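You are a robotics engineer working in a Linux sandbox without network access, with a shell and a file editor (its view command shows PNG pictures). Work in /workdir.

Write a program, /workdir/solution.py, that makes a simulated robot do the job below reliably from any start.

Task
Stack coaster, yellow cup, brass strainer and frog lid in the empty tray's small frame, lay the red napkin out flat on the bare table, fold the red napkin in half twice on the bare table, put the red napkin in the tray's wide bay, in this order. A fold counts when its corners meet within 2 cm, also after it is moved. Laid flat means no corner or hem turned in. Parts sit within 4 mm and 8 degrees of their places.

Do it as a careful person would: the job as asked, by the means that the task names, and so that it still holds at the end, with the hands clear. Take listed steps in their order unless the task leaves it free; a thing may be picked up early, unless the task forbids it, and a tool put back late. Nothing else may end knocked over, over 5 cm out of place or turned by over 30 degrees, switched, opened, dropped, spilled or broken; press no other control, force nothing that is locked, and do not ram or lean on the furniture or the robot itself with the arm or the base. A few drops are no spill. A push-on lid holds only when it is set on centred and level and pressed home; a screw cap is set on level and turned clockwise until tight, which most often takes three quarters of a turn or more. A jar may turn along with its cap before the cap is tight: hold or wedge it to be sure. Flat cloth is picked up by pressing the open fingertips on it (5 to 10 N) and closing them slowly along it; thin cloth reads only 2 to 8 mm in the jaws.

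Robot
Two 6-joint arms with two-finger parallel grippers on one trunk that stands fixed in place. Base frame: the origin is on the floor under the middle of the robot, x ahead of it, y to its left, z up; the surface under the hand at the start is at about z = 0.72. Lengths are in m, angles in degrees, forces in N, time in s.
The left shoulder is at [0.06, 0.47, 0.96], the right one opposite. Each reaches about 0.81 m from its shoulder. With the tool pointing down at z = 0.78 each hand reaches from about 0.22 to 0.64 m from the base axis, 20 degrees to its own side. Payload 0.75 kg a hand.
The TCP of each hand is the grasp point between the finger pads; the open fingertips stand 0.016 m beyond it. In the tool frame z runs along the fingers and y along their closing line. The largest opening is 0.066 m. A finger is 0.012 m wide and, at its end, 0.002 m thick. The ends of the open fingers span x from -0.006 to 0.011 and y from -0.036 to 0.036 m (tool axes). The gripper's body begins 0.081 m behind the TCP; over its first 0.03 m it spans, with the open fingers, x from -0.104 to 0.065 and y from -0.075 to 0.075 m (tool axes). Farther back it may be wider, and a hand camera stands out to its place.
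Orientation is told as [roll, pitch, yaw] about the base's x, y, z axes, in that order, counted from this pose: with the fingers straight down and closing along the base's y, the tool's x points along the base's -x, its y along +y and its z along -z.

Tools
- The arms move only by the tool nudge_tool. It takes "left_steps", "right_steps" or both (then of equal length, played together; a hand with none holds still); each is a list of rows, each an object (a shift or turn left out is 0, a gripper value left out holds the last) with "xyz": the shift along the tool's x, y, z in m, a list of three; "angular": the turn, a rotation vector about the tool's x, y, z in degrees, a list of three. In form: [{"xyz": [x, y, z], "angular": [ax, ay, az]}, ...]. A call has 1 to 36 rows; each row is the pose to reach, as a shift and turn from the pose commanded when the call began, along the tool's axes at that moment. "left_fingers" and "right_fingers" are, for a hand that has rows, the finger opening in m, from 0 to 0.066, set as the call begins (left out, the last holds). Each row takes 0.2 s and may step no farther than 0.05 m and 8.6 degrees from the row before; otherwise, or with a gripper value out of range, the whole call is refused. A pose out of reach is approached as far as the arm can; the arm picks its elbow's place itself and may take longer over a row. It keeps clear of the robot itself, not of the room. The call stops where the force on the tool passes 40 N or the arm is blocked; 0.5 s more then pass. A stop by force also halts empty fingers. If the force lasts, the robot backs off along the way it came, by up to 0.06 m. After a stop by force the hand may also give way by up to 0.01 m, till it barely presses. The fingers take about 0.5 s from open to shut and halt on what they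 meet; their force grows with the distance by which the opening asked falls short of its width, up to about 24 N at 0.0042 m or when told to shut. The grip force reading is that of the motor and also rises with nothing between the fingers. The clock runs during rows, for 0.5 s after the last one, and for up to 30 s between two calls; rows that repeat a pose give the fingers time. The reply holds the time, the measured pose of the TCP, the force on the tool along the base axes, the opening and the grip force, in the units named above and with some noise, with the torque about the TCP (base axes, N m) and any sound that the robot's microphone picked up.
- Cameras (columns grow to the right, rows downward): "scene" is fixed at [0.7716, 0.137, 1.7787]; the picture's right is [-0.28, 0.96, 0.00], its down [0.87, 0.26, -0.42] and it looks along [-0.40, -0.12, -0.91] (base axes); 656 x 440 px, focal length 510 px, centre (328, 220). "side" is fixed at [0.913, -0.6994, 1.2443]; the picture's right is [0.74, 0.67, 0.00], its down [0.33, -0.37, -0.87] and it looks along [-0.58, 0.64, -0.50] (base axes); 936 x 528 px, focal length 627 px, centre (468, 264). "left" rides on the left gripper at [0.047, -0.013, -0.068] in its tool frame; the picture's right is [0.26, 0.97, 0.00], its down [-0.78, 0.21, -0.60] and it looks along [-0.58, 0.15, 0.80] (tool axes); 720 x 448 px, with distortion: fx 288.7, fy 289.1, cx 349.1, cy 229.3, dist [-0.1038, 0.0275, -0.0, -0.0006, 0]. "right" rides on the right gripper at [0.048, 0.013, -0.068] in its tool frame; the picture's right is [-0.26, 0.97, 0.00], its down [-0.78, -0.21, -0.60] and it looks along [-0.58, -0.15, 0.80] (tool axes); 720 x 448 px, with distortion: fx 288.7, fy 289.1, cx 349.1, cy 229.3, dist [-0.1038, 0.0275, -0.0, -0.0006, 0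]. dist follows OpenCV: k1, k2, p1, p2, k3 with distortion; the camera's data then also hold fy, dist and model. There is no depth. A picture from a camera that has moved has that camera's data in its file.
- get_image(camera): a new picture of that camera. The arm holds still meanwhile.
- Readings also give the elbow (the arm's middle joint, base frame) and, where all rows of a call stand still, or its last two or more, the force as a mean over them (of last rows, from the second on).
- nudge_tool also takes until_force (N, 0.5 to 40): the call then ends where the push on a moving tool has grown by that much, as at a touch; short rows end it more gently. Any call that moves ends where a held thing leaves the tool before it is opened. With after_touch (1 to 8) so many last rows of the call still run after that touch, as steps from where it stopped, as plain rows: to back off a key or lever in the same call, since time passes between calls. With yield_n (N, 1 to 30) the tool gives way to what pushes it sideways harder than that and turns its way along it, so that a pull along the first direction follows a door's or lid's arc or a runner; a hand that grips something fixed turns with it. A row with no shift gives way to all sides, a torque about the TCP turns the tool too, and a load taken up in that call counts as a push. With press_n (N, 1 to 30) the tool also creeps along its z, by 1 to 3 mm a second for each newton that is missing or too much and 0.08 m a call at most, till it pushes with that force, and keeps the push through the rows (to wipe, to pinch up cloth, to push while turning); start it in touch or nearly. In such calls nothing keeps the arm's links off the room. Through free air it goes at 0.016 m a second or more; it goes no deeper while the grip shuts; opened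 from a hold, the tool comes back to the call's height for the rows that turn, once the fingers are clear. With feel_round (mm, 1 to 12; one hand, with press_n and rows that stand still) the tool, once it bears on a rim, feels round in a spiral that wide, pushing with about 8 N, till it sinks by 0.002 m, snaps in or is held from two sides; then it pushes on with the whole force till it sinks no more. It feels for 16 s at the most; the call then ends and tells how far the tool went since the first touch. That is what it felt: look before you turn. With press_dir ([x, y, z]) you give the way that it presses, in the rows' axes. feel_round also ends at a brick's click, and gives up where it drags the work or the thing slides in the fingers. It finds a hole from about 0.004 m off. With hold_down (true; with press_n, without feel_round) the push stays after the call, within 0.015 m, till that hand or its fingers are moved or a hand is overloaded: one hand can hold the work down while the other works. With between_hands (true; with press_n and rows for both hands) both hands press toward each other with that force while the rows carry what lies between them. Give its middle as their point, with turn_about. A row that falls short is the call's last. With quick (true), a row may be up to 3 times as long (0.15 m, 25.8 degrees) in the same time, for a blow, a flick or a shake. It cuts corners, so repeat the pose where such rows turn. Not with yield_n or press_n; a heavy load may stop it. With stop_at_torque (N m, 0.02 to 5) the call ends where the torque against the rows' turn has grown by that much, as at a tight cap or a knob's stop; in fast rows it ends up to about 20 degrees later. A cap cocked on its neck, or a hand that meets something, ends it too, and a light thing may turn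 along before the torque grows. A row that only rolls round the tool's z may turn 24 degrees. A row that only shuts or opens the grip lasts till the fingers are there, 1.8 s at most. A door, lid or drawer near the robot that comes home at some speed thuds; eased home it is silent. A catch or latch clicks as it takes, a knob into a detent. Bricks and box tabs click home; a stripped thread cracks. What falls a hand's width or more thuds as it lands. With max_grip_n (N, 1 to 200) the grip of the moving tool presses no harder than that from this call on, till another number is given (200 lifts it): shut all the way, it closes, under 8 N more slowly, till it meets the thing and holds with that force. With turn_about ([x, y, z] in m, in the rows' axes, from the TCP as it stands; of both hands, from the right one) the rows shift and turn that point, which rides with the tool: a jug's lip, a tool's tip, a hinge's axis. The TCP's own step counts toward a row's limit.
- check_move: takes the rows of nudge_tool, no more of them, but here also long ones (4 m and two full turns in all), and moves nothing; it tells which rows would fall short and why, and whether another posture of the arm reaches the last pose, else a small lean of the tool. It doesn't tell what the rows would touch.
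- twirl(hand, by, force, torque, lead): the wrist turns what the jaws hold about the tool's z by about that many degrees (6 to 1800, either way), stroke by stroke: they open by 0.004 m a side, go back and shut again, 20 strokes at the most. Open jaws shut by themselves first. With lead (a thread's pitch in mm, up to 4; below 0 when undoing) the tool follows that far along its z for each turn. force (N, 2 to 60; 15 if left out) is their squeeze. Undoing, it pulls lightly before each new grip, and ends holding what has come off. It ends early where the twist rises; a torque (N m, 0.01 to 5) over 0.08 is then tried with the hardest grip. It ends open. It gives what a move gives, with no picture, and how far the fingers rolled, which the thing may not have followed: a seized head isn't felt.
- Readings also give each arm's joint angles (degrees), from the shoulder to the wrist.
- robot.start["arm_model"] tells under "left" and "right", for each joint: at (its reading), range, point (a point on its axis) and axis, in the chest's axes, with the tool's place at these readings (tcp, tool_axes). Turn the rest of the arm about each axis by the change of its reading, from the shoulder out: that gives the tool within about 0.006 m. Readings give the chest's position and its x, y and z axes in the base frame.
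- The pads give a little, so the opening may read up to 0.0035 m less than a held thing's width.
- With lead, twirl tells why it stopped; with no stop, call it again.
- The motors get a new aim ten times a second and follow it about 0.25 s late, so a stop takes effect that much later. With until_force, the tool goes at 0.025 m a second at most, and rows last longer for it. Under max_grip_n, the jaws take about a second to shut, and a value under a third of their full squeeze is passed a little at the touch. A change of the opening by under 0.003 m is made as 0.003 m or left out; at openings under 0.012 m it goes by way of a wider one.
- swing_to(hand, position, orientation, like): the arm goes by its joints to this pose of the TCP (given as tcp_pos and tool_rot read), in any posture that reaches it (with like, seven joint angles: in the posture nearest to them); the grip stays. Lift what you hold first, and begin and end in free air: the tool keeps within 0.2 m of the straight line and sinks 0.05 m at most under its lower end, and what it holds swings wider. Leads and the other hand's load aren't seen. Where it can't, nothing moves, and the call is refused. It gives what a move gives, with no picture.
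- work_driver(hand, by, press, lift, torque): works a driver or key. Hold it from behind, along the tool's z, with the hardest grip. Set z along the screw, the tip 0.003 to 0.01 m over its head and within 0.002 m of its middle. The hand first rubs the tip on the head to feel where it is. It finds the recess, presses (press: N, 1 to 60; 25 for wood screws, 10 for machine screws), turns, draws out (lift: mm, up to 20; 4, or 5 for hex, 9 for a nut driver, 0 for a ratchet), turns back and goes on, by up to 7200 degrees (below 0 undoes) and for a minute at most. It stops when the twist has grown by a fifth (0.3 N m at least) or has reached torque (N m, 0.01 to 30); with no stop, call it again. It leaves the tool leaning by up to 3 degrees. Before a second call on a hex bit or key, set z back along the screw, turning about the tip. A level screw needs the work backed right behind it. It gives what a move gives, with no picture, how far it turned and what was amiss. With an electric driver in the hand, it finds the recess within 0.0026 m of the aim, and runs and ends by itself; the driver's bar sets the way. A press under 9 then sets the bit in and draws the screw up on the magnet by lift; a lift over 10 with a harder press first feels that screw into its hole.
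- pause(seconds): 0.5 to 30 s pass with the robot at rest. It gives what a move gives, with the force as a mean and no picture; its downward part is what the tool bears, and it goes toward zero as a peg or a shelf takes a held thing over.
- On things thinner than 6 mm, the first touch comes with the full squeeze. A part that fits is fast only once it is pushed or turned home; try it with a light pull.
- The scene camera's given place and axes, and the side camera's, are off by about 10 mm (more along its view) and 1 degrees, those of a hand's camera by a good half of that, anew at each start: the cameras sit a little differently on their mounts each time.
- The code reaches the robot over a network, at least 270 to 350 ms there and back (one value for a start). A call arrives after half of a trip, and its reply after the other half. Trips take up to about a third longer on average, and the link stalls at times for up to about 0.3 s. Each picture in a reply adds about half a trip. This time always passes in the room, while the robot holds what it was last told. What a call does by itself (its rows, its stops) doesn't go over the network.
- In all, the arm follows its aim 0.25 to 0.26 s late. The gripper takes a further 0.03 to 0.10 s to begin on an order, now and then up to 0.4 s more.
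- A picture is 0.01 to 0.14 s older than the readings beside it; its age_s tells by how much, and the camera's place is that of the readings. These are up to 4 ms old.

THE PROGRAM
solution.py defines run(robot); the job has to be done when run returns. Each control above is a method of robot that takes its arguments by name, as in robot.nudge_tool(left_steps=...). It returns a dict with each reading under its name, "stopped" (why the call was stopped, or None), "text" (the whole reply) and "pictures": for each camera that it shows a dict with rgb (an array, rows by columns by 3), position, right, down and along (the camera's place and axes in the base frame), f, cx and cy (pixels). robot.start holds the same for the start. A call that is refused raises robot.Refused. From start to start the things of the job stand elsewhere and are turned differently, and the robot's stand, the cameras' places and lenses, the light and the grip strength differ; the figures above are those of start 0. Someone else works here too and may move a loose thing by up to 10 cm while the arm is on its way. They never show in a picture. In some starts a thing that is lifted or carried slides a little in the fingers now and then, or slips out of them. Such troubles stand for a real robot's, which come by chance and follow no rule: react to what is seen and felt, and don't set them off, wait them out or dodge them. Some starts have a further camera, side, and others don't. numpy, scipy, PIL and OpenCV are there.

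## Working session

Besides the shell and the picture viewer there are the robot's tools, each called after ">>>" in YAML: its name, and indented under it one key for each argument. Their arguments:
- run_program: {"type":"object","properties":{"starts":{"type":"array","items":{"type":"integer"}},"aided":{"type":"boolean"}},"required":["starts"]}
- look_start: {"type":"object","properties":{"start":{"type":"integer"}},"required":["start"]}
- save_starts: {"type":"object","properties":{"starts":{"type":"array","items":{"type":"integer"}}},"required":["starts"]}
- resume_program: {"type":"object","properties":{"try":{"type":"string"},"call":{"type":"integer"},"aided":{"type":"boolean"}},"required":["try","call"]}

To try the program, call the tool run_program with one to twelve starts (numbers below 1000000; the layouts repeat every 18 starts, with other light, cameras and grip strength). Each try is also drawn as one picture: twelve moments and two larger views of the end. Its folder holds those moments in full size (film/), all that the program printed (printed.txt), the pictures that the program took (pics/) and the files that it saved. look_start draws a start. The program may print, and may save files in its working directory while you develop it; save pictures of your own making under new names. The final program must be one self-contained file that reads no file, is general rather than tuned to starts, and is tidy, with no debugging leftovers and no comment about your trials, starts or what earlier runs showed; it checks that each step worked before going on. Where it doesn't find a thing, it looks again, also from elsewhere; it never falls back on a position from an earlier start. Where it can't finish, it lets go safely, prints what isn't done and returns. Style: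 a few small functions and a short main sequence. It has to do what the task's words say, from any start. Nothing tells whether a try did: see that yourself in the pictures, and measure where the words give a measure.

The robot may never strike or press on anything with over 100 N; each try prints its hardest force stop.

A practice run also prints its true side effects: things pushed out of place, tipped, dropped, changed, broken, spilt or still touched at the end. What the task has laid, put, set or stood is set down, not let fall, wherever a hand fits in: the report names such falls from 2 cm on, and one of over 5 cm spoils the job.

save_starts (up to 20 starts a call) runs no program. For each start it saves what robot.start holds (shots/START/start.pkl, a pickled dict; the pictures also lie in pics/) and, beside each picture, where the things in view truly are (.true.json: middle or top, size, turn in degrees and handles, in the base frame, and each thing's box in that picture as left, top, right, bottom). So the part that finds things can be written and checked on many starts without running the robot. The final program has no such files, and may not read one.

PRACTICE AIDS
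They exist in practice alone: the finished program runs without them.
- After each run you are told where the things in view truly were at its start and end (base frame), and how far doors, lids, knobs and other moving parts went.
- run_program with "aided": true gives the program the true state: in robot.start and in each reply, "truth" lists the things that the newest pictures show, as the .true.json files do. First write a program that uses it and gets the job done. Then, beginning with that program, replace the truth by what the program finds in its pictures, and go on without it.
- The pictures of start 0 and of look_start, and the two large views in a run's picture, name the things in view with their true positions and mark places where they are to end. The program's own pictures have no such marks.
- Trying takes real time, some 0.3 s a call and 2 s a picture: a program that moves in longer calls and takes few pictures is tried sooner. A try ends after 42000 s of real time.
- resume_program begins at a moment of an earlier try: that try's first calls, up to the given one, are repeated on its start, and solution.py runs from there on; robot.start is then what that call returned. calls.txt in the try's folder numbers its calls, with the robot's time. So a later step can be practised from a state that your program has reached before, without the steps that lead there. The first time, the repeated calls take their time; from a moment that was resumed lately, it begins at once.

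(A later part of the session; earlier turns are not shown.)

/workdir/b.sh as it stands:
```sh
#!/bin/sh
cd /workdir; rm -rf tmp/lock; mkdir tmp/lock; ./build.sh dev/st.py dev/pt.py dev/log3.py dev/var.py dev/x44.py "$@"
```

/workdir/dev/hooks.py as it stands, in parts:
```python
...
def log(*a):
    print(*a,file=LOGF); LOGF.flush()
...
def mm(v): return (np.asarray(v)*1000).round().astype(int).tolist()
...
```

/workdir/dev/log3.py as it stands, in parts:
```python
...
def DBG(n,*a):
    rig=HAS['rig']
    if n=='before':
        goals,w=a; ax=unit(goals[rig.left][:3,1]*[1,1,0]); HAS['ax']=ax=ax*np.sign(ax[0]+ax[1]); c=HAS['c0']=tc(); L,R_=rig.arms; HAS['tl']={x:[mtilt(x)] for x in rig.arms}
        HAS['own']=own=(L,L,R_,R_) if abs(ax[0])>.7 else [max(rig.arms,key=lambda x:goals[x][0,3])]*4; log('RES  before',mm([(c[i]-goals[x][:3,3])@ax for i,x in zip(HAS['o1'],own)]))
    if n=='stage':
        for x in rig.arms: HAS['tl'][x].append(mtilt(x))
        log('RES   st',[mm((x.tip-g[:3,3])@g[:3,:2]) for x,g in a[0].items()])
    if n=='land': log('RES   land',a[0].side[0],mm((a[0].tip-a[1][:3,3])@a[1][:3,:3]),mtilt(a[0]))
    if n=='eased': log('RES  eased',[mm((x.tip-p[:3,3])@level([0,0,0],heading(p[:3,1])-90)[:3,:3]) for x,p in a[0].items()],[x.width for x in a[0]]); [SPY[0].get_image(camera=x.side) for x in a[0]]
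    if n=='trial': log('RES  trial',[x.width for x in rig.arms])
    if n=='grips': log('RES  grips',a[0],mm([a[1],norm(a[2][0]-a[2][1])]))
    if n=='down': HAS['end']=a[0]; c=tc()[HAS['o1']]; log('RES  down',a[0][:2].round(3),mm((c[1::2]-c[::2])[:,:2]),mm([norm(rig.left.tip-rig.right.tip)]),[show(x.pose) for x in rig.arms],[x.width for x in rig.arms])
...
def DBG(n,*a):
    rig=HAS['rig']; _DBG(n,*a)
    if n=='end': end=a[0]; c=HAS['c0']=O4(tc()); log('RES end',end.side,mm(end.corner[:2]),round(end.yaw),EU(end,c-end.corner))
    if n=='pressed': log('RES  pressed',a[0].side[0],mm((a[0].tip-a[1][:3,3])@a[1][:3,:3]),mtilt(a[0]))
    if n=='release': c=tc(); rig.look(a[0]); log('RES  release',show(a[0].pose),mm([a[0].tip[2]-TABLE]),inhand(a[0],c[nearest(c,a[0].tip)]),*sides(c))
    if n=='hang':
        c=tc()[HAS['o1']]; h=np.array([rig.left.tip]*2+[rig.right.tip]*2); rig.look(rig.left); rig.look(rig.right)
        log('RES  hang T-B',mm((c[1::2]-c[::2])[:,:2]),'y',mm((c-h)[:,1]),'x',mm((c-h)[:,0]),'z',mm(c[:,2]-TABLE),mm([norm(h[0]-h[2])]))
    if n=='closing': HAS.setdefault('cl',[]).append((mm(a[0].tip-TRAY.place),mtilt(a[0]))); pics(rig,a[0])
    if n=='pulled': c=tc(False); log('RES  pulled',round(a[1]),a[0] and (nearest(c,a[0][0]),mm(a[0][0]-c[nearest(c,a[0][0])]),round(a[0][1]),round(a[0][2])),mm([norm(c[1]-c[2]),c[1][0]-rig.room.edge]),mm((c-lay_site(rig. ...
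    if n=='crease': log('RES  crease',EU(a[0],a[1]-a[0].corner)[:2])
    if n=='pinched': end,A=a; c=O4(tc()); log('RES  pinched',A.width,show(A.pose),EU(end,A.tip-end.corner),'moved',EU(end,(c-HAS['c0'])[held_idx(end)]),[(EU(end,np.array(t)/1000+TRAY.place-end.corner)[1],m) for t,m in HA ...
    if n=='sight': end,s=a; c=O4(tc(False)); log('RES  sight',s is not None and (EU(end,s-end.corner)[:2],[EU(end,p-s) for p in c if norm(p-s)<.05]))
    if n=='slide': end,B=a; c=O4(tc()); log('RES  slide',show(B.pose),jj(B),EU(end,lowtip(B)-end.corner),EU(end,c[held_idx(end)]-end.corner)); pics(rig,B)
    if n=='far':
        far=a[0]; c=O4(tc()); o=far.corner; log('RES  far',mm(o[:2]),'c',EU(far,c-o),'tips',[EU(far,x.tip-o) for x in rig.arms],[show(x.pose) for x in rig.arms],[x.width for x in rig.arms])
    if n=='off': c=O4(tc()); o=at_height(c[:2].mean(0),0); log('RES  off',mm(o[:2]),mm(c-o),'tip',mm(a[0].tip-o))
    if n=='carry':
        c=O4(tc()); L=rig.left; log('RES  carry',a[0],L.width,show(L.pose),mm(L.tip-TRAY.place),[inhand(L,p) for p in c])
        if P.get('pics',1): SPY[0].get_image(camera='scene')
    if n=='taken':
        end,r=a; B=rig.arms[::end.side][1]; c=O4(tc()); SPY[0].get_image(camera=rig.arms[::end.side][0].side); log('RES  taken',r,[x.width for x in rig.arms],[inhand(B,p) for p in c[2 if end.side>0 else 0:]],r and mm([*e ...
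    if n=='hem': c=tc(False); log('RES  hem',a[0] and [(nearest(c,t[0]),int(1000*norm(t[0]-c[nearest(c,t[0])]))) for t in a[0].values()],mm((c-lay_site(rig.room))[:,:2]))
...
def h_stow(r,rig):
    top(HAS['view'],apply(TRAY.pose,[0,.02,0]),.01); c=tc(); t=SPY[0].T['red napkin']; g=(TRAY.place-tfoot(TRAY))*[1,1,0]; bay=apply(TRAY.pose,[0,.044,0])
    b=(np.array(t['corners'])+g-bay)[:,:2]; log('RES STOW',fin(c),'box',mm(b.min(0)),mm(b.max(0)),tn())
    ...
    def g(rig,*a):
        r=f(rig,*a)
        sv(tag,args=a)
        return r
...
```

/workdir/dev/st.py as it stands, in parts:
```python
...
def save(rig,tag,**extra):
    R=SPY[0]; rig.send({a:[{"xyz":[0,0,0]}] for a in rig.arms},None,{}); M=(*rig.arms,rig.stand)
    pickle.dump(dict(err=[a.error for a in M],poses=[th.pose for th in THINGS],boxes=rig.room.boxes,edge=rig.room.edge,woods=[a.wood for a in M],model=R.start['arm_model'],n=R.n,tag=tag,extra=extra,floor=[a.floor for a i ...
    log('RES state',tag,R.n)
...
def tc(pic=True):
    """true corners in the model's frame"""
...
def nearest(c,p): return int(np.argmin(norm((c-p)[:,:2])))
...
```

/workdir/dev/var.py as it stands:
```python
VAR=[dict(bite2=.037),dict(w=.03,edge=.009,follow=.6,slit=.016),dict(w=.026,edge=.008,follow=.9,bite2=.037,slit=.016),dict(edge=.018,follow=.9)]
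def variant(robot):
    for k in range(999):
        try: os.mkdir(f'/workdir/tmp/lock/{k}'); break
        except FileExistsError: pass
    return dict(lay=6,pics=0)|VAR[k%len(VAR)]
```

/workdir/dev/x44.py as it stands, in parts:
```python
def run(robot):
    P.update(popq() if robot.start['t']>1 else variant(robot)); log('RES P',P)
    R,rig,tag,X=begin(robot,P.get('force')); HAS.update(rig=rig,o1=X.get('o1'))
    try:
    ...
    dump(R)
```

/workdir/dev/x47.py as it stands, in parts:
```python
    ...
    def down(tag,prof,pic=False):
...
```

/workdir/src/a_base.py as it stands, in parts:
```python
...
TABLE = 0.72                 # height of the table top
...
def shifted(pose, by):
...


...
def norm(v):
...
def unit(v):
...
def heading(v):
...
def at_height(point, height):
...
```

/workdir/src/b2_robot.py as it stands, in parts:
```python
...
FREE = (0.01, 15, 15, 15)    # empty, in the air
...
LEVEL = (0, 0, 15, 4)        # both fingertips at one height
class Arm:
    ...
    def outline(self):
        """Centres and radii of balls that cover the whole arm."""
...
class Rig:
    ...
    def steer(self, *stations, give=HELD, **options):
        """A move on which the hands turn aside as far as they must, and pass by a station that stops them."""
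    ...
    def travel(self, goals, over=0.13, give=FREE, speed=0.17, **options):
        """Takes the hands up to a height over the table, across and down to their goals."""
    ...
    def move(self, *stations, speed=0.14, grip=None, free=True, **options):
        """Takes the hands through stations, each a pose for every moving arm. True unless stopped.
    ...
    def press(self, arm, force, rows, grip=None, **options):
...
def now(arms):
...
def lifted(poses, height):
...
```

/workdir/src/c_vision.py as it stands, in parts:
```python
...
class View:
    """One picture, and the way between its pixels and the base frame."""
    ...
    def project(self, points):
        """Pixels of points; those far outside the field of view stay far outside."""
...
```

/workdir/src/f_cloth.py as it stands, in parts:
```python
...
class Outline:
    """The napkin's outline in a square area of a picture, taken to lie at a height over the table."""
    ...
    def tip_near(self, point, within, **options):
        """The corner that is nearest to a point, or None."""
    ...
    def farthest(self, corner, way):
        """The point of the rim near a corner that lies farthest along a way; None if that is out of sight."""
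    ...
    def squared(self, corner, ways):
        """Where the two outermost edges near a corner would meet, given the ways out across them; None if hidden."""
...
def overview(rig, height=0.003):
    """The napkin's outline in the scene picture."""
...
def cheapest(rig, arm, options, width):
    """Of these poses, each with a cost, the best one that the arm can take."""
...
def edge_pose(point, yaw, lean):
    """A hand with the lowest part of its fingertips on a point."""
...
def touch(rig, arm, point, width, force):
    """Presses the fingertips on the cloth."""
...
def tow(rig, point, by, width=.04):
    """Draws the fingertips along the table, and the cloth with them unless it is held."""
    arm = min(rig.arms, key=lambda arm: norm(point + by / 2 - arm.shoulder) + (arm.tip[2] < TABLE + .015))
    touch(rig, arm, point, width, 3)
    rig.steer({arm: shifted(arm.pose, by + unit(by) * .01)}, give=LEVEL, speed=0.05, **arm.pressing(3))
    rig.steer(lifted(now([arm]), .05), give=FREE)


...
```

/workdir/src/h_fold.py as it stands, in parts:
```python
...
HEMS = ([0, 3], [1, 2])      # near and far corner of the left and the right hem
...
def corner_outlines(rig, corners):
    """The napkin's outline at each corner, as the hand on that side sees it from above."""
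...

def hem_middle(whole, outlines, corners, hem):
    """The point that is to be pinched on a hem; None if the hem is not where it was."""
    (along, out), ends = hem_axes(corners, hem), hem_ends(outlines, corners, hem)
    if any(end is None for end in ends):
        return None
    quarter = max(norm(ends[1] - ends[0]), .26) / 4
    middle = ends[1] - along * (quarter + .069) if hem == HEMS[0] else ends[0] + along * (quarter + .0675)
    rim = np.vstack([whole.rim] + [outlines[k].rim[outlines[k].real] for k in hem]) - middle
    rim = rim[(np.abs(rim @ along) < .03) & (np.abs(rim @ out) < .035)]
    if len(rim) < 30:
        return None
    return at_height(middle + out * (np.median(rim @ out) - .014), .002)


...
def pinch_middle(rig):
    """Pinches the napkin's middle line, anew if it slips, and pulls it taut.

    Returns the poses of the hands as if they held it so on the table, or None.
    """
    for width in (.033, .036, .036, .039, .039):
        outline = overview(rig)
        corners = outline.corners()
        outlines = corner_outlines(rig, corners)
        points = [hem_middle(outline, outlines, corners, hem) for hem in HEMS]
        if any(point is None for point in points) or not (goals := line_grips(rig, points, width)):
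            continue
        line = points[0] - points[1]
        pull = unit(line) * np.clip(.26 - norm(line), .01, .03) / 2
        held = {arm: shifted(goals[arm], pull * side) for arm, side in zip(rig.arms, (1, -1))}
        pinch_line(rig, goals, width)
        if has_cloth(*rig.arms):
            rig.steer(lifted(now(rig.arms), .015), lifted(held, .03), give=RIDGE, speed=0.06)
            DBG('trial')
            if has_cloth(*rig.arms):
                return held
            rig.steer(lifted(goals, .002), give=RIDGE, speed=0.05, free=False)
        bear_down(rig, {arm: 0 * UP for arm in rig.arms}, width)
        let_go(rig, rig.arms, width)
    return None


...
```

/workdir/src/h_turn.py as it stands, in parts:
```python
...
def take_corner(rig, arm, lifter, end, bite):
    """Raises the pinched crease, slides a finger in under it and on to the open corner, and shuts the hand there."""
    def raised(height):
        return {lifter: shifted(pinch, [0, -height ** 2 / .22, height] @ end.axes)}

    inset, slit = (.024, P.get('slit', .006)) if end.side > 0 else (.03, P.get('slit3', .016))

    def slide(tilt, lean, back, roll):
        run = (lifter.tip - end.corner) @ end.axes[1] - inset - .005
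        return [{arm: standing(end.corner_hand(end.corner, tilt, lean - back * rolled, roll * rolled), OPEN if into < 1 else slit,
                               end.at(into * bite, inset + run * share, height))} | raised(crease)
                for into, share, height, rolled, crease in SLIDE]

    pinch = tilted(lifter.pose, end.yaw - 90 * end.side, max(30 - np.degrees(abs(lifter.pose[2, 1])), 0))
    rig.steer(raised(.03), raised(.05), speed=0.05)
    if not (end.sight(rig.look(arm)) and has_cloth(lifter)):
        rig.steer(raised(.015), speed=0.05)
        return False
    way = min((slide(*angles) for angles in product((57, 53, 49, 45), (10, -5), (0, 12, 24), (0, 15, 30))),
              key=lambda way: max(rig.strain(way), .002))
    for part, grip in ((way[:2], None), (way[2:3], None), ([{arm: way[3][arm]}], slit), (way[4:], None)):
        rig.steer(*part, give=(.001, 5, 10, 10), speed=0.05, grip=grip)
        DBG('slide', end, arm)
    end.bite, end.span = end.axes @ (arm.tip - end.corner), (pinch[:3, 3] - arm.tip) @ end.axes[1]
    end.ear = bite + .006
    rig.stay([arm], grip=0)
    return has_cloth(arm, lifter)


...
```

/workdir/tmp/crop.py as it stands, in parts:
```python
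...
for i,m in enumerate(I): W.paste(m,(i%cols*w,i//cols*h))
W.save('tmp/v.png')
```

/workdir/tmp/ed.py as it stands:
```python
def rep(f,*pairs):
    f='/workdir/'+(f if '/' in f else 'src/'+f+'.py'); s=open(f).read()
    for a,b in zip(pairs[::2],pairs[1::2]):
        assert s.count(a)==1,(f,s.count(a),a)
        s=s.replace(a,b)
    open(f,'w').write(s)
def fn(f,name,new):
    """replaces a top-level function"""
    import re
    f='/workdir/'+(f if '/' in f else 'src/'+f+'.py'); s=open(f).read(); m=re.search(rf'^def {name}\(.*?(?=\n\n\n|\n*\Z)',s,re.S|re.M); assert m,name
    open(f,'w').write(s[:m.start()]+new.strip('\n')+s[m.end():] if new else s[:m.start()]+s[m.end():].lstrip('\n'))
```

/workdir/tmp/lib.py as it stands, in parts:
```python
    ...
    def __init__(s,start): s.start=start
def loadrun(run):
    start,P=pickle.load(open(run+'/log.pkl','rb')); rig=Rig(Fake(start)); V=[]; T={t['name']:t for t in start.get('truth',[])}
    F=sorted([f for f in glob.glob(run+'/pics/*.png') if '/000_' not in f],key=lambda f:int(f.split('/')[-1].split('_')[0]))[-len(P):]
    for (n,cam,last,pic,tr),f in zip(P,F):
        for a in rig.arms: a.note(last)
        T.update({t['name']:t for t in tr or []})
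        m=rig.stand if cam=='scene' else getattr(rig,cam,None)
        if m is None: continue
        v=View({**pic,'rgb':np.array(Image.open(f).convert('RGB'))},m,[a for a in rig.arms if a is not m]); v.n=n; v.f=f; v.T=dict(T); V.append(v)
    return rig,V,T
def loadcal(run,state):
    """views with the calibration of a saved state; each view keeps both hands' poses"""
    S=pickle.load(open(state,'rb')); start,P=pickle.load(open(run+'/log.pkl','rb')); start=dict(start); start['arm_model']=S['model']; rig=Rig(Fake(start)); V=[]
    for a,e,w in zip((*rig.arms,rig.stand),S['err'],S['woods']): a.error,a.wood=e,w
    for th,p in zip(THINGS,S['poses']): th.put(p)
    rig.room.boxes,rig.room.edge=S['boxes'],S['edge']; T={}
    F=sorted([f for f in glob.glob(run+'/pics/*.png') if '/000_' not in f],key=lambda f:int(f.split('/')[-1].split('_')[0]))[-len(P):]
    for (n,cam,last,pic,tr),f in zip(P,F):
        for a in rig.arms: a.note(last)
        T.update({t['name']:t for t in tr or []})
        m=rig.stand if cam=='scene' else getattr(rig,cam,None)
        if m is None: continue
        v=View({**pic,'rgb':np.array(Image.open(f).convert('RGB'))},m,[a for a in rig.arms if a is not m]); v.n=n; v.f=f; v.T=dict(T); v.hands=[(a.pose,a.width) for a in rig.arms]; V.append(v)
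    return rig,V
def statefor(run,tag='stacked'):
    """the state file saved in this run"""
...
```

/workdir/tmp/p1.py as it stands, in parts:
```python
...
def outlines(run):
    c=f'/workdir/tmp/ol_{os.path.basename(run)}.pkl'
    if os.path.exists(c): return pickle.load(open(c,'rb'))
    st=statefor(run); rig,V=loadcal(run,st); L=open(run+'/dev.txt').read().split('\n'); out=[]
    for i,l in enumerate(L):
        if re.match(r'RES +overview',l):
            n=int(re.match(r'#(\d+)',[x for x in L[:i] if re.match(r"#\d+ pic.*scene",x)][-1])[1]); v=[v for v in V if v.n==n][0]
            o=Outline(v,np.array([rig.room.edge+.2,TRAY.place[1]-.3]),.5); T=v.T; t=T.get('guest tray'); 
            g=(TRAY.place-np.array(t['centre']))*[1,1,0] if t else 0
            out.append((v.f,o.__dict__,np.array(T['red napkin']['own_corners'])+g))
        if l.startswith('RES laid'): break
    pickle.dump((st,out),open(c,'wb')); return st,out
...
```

```bash
cd /workdir; awk '/RES end/{c++} c==1' runs/224_start279/dev.txt | cut -c1-260 | head -40; python3 tmp/dry3.py 9 10 | cut -c1-900
```

```text
RES end 1 [417, -215] 86 [[270, -4, 1], [283, -10, 6], [7, -13, 3], [-4, -8, 1]]
   ease 0.0 ['hd-4 t30>86']
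#375 t=692.6 rt=962 19 {'max_grip_n': 200, 'right_fingers': 0.066} r:[0.4146, -0.2465, 0.8139][29.4, -1.0, -3.7] F[0.9, 0.4, 3.6] w0.0661  
   miss r [-5.4  2.  -4.4]
   ease 0.0 ['hd-94 t35>-94']
#376 t=698.9 rt=966 27 {'max_grip_n': 200, 'left_fingers': 0.026} l:[0.306, -0.126, 0.7915][-3.5, -32.2, -92.6] F[-0.3, -0.6, 2.7] w0.0257  
   miss l [-0.5  2.5 -6.3]
#377 pic {'camera': 'left'}
RES  crease [-37, 119]
   ease 0.3 ['hd-92 t54>-87']
#378 t=701.7 rt=969 7 {} l:[0.3079, -0.2054, 0.7707][10.0, -52.8, -101.5] F[-1.8, 5.1, 3.6] w0.0257  
   miss l [ 1.2 -1.4  1.4]
#379 t=703.2 rt=970 3 {} l:[0.3088, -0.2072, 0.767][6.6, -49.8, -99.9] F[-6.8, 12.6, 5.3] w0.0257  
   miss l [ 1.4 -4.9 19.6]
#380 t=704.3 rt=970 1 {} l:[0.3072, -0.1998, 0.7579][4.9, -47.5, -98.9] F[8.8, -16.0, -8.6] w0.0257  
   miss l [-0.5  2.7 -9.8]
#381 t=706.4 rt=972 6 {} l:[0.3131, -0.213, 0.7821][9.2, -50.9, -103.0] F[-4.8, 9.1, 3.7] w0.0257  
   miss l [  5.5 -10.8  47.6]
#382 t=707.8 rt=973 3 {'press_n': 5, 'press_dir': [0.790648514975893, -0.1382997360780444, 0.5964462329205865], 'left_fingers': 0.026} l:[0.3135, -0.2144, 0.7821][10.1, -51.7, -103.7] F[2.3, -2.8, 0.8] w0.0257  ['left_mean force: [-1.55, 3.53, 3.48]', 'left ha
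#383 t=709.3 rt=974 3 {'press_n': 5, 'press_dir': [0.7987337302085804, -0.14661479293197646, 0.5835482248440141], 'left_fingers': 0.02033333333333333} l:[0.309, -0.213, 0.7745][8.8, -52.0, -102.4] F[1.0, -1.7, 1.9] w0.0207  
#384 t=710.6 rt=975 3 {'press_n': 5, 'press_dir': [0.8012991192869822, -0.1321557375813755, 0.5834848605167314], 'left_fingers': 0.014666666666666665} l:[0.3082, -0.2131, 0.7731][9.2, -52.1, -102.9] F[0.4, -0.4, 2.8] w0.0148  ['left hand out of reach, approach
#385 t=711.9 rt=975 3 {'press_n': 5, 'press_dir': [0.8023808717997524, -0.1368005697314093, 0.5809221468398593], 'left_fingers': 0.009} l:[0.3093, -0.2121, 0.7713][10.1, -51.8, -103.7] F[0.9, 0.5, 2.7] w0.0094  ['left hand out of reach, approached as far as th
#386 t=712.9 rt=976 1 {} l:[0.3092, -0.2101, 0.7685][9.3, -51.1, -102.8] F[2.1, -5.0, -3.7] w0.0094  
   miss l [-0.2  2.  -5.8]
#387 t=713.9 rt=977 1 {} l:[0.3077, -0.2108, 0.7687][9.7, -51.5, -103.7] F[3.4, -6.9, -3.6] w0.0094  
   miss l [-1.6  1.3 -5.2]
#388 t=715.0 rt=977 1 {} l:[0.31, -0.2123, 0.7723][10.6, -51.8, -104.0] F[7.8, -11.7, -8.4] w0.0094  
   miss l [ 0.6  0.2 -3. ]
#389 t=716.1 rt=978 1 {} l:[0.309, -0.2108, 0.7715][9.7, -51.7, -103.1] F[8.2, -14.9, -8.9] w0.0094  
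   miss l [-0.8  2.6 -7.9]
#390 t=717.1 rt=979 1 {} l:[0.3093, -0.2139, 0.7797][10.3, -52.0, -104.1] F[0.6, -1.1, -5.6] w0.0094  
   miss l [-0.7 -0.6  0.5]
RES  eased [[1, -1, 3]] [0.0094]
#391 pic {'camera': 'left'}
#392 t=718.9 rt=981 1 {'left_fingers': 0.0} l:[0.31, -0.2147, 0.7818][10.8, -52.0, -104.5] F[-0.1, -0.4, -5.3] w0.0  ['left_mean force: [0.04, -0.5, -5.43]', 'right_mean force: [-0.3, 0.04, 1.48]']
#393 pic {'camera': 'side'}
RES  pinched 0.0 hd-95 t54>-88 [-25, 109, 55] moved [[0, 0, 0], [0, 0, 0]] [(105, 8.4), (109, 7.6), (110, 7.9), (109, 8.5)]
#394 pic {'camera': 'side'}
#395 pic {'camera': 'left'}
RES  taken False [0.0, 0.0661] [[-12, -5, 83], [-7, -16, 79]] False
9 [ 0.305 -0.073] | pin hd-90 t45>-84 | sli hd-39 t53>105 | sli | sli | sli | far | far | far | far | off | 
    y0.021 | pin hd90 t12>59 | sli hd19 t50>-109 | sli | sli | sli | up | lay | lay | lay | off
10 [ 0.305 -0.075] | pin hd-90 t45>-84 | sli hd-39 t46>92 | sli | sli | sli | far | far | far | far | off | 
    y0.021 | pin hd90 t12>59 | sli hd19 t50>-109 | sli | sli | sli | up | lay | lay | lay | off
```

```bash
cd /workdir/tmp; cat > e1.py <<'EOF'
from ed import *
rep('h_turn',"(pinch[:3, 3] - arm.tip) @ end.axes[1]\n","max((pinch[:3, 3] - arm.tip) @ end.axes[1], .095)\n")
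s=open('lib.py').read()
s=s.replace("def loadrun(run):","def loadrun(run,ns=None):",1).replace("        if m is None: continue\n        v=View({**pic,'rgb':np.array(Image.open(f).convert('RGB'))},m,[a for a in rig.arms if a is not m]); v.n=n; v.f=f; v.T=dict(T); V.append(v)","        if m is None or (ns and n not in ns): continue\n        v=View({**pic,'rgb':np.array(Image.open(f).convert('RGB'))},m,[a for a in rig.arms if a is not m]); v.n=n; v.f=f; v.T=dict(T); V.append(v)",1)
s=s.replace("def loadcal(run,state):","def loadcal(run,state,ns=None):").replace("        if m is None: continue\n","        if m is None or (ns and n not in ns): continue\n")
open('lib.py','w').write(s)
EOF
python3 e1.py; cat > bl.py <<'EOF'
from lib import *
import glob,re
rows=[]; ims=[]
for run in sorted(glob.glob('runs/22[1-4]_*')):
    L=open(run+'/dev.txt').read().split('\n'); g=[i for i,l in enumerate(L) if l.startswith('RES  grips')]
    if not g: continue
    ns=[int(l.split()[0][1:]) for l in L[:g[0]] if re.match(r"#\d+ pic.*'(left|right)",l)][-4:]
    o=eval(re.search(r'laid (\[.*?\])','\n'.join(L))[1]); f1=re.search(r'RES F1 .*','\n'.join(L))
    rig,V=loadcal(run,statefor(run,'laid'),ns); N={v.n:v for v in V}
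    for n,k in zip(ns,(0,1,3,2)):
        v=N[n]; c=np.array(v.T['red napkin']['own_corners'])[o]
        ol=Outline(v,.6*c[k]+.4*c.mean(0),.14); ways=unit((c[k]-c[[k-1,(k+1)%4]])*[1,1,0])
        s,f=ol.squared(c[k],ways),ol.farthest(c[k],ways.sum(0)); t=ol.tip_near(c[k],.03,span=14,widest=160)
        rows.append((round((c[k,2]-TABLE)*1000),run[5:8]+run[-4:],k,None if s is None else round(norm((s-f)[:2])*1000),t and round(t.angle),None if f is None else (((f-c[k])[:2])*1000).round().tolist()))
        if rows[-1][0]>13:
            p=v.project(c[k]).astype(int); im=np.pad(v.rgb,((110,110),(110,110),(0,0)))[p[1]:p[1]+220,p[0]:p[0]+220].copy(); cv2.putText(im,str(rows[-1][:3]),(2,12),0,.4,(255,255,255)); ims.append(im)
            print(rows[-1],f1 and f1[0])
for r in sorted(rows,key=lambda r:-r[0]):
    if r[0]>12 or (r[3] or 0)>6 or (r[4] or 0)>102: print(*r[:5],end=' | ')
print(len(rows))
ims+=[ims[0]*0]*(-len(ims)%5); Image.fromarray(np.vstack([np.hstack(ims[i:i+5]) for i in range(0,len(ims),5)])).save('tmp/v.png')
EOF
cd ..; time python3 tmp/bl.py
```

```text
(17, '221t245', 0, 1, 74, [4.0, -8.0]) RES F1 True T-B left [-2, 11, 8] right [9, 15, 4]
(25, '221t248', 2, 20, 139, [-6.0, -3.0]) RES F1 True T-B left [8, 13, 2] right [-15, 23, 26]
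(26, '222t261', 2, 12, 117, [8.0, 5.0]) RES F1 True T-B left [5, 5, 10] right [-4, 20, 22]
(16, '224t278', 2, 9, 93, [3.0, 8.0]) RES F1 True T-B left [9, 6, 6] right [8, 15, 11]
(16, '224t284', 1, 1, 57, [4.0, 1.0]) RES F1 True T-B left [13, 14, 1] right [-5, 14, 4]
(24, '224t287', 2, 16, 126, [11.0, 1.0]) RES F1 True T-B left [6, 13, 1] right [-6, 24, 15]
26 222t261 2 12 117 | 25 221t248 2 20 139 | 24 224t287 2 16 126 | 17 221t245 0 1 74 | 16 224t278 2 9 93 | 16 224t284 1 1 57 | 13 223t264 0 2 65 | 13 223t272 0 3 62 | 13 224t283 1 1 71 | 9 223t272 2 10 90 | 6 221t235 2 7 94 | 168
real	0m14.154s
user	0m14.238s
sys	0m0.364s
```

View /workdir/tmp/v.png

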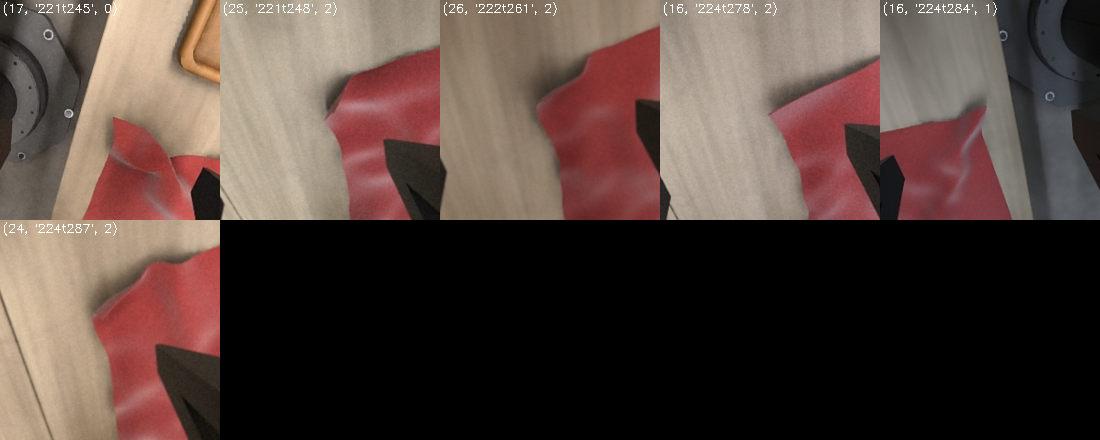

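```bash
cd /workdir/tmp; cat > e1.py <<'EOF'
from ed import *
fn('f_cloth','touch','''def poise(rig, arm, point, width):
    """Brings the fingertips down to a point."""
    goal = {arm: cheapest(rig, arm, [(lean, edge_pose(point, heading(point - arm.shoulder), lean)) for lean in range(0, 46, 5)], width)}
    rig.travel(lifted(goal, .03), over=.09, grip=width)
    rig.move(goal, speed=0.04, free=False)


def stroke_out(rig, arm, corner, way):
    """Brushes a corner that stands up outward and down."""
    poise(rig, arm, at_height(corner - way * .03, .01), .012)
    rig.steer({arm: shifted(arm.pose, at_height(corner + way * .035, .007) - arm.tip)}, give=LEVEL, speed=0.04)
    DBG('stroked', arm, corner)
    rig.steer(lifted(now([arm]), .05), give=FREE)
''')
rep('f_cloth',"    touch(rig, arm, point, width, 3)\n","    poise(rig, arm, at_height(point, .004), width)\n    rig.press(arm, 3, 3)\n")
rep('h_fold','''def hem_middle(whole''','''def inspect(rig):
    """The napkin's outline, its corners, and the outline at each, once those that look blunt are stroked out."""
    for strokes_left in (2, 1, 0):
        whole = overview(rig)
        corners = whole.corners()
        outlines = corner_outlines(rig, corners)
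        blunt = [(arm, corners[k]) for arm, hem in zip(rig.arms, HEMS) for k in hem
                 if not outlines[k].tip_near(corners[k], .035, span=14, widest=110)]
        if not (blunt and strokes_left):
            return whole, corners, outlines
        for arm, corner in blunt:
            stroke_out(rig, arm, corner, unit(corner - corners.mean(0)))


def hem_middle(whole''','''        outline = overview(rig)
        corners = outline.corners()
        outlines = corner_outlines(rig, corners)
        points = [hem_middle(outline, outlines''','''        whole, corners, outlines = inspect(rig)
        points = [hem_middle(whole, outlines''')
s=open('../dev/log3.py').read()
s=s.replace("    if n=='pressed':","    if n=='stroked': c=tc(); log('RES  stroked',a[0].side,mm(a[0].tip-at_height(a[1],0)),mm(c[nearest(c,a[1])]-at_height(a[1],0)),mm(c[:,2]-TABLE))\n    if n=='pressed':",1)
s=s.replace("log('RES  grips',","log('RES  grips',mm(tc(False)[:,2]-TABLE),")
open('../dev/log3.py','w').write(s)
s=open('../dev/var.py').read().split('\n'); s[0]="VAR=[dict()]"; open('../dev/var.py','w').write('\n'.join(s))
EOF
python3 e1.py; cd ..; grep -n "touch(" src/*.py; ./b.sh
```

```text
2255 solution.py
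```

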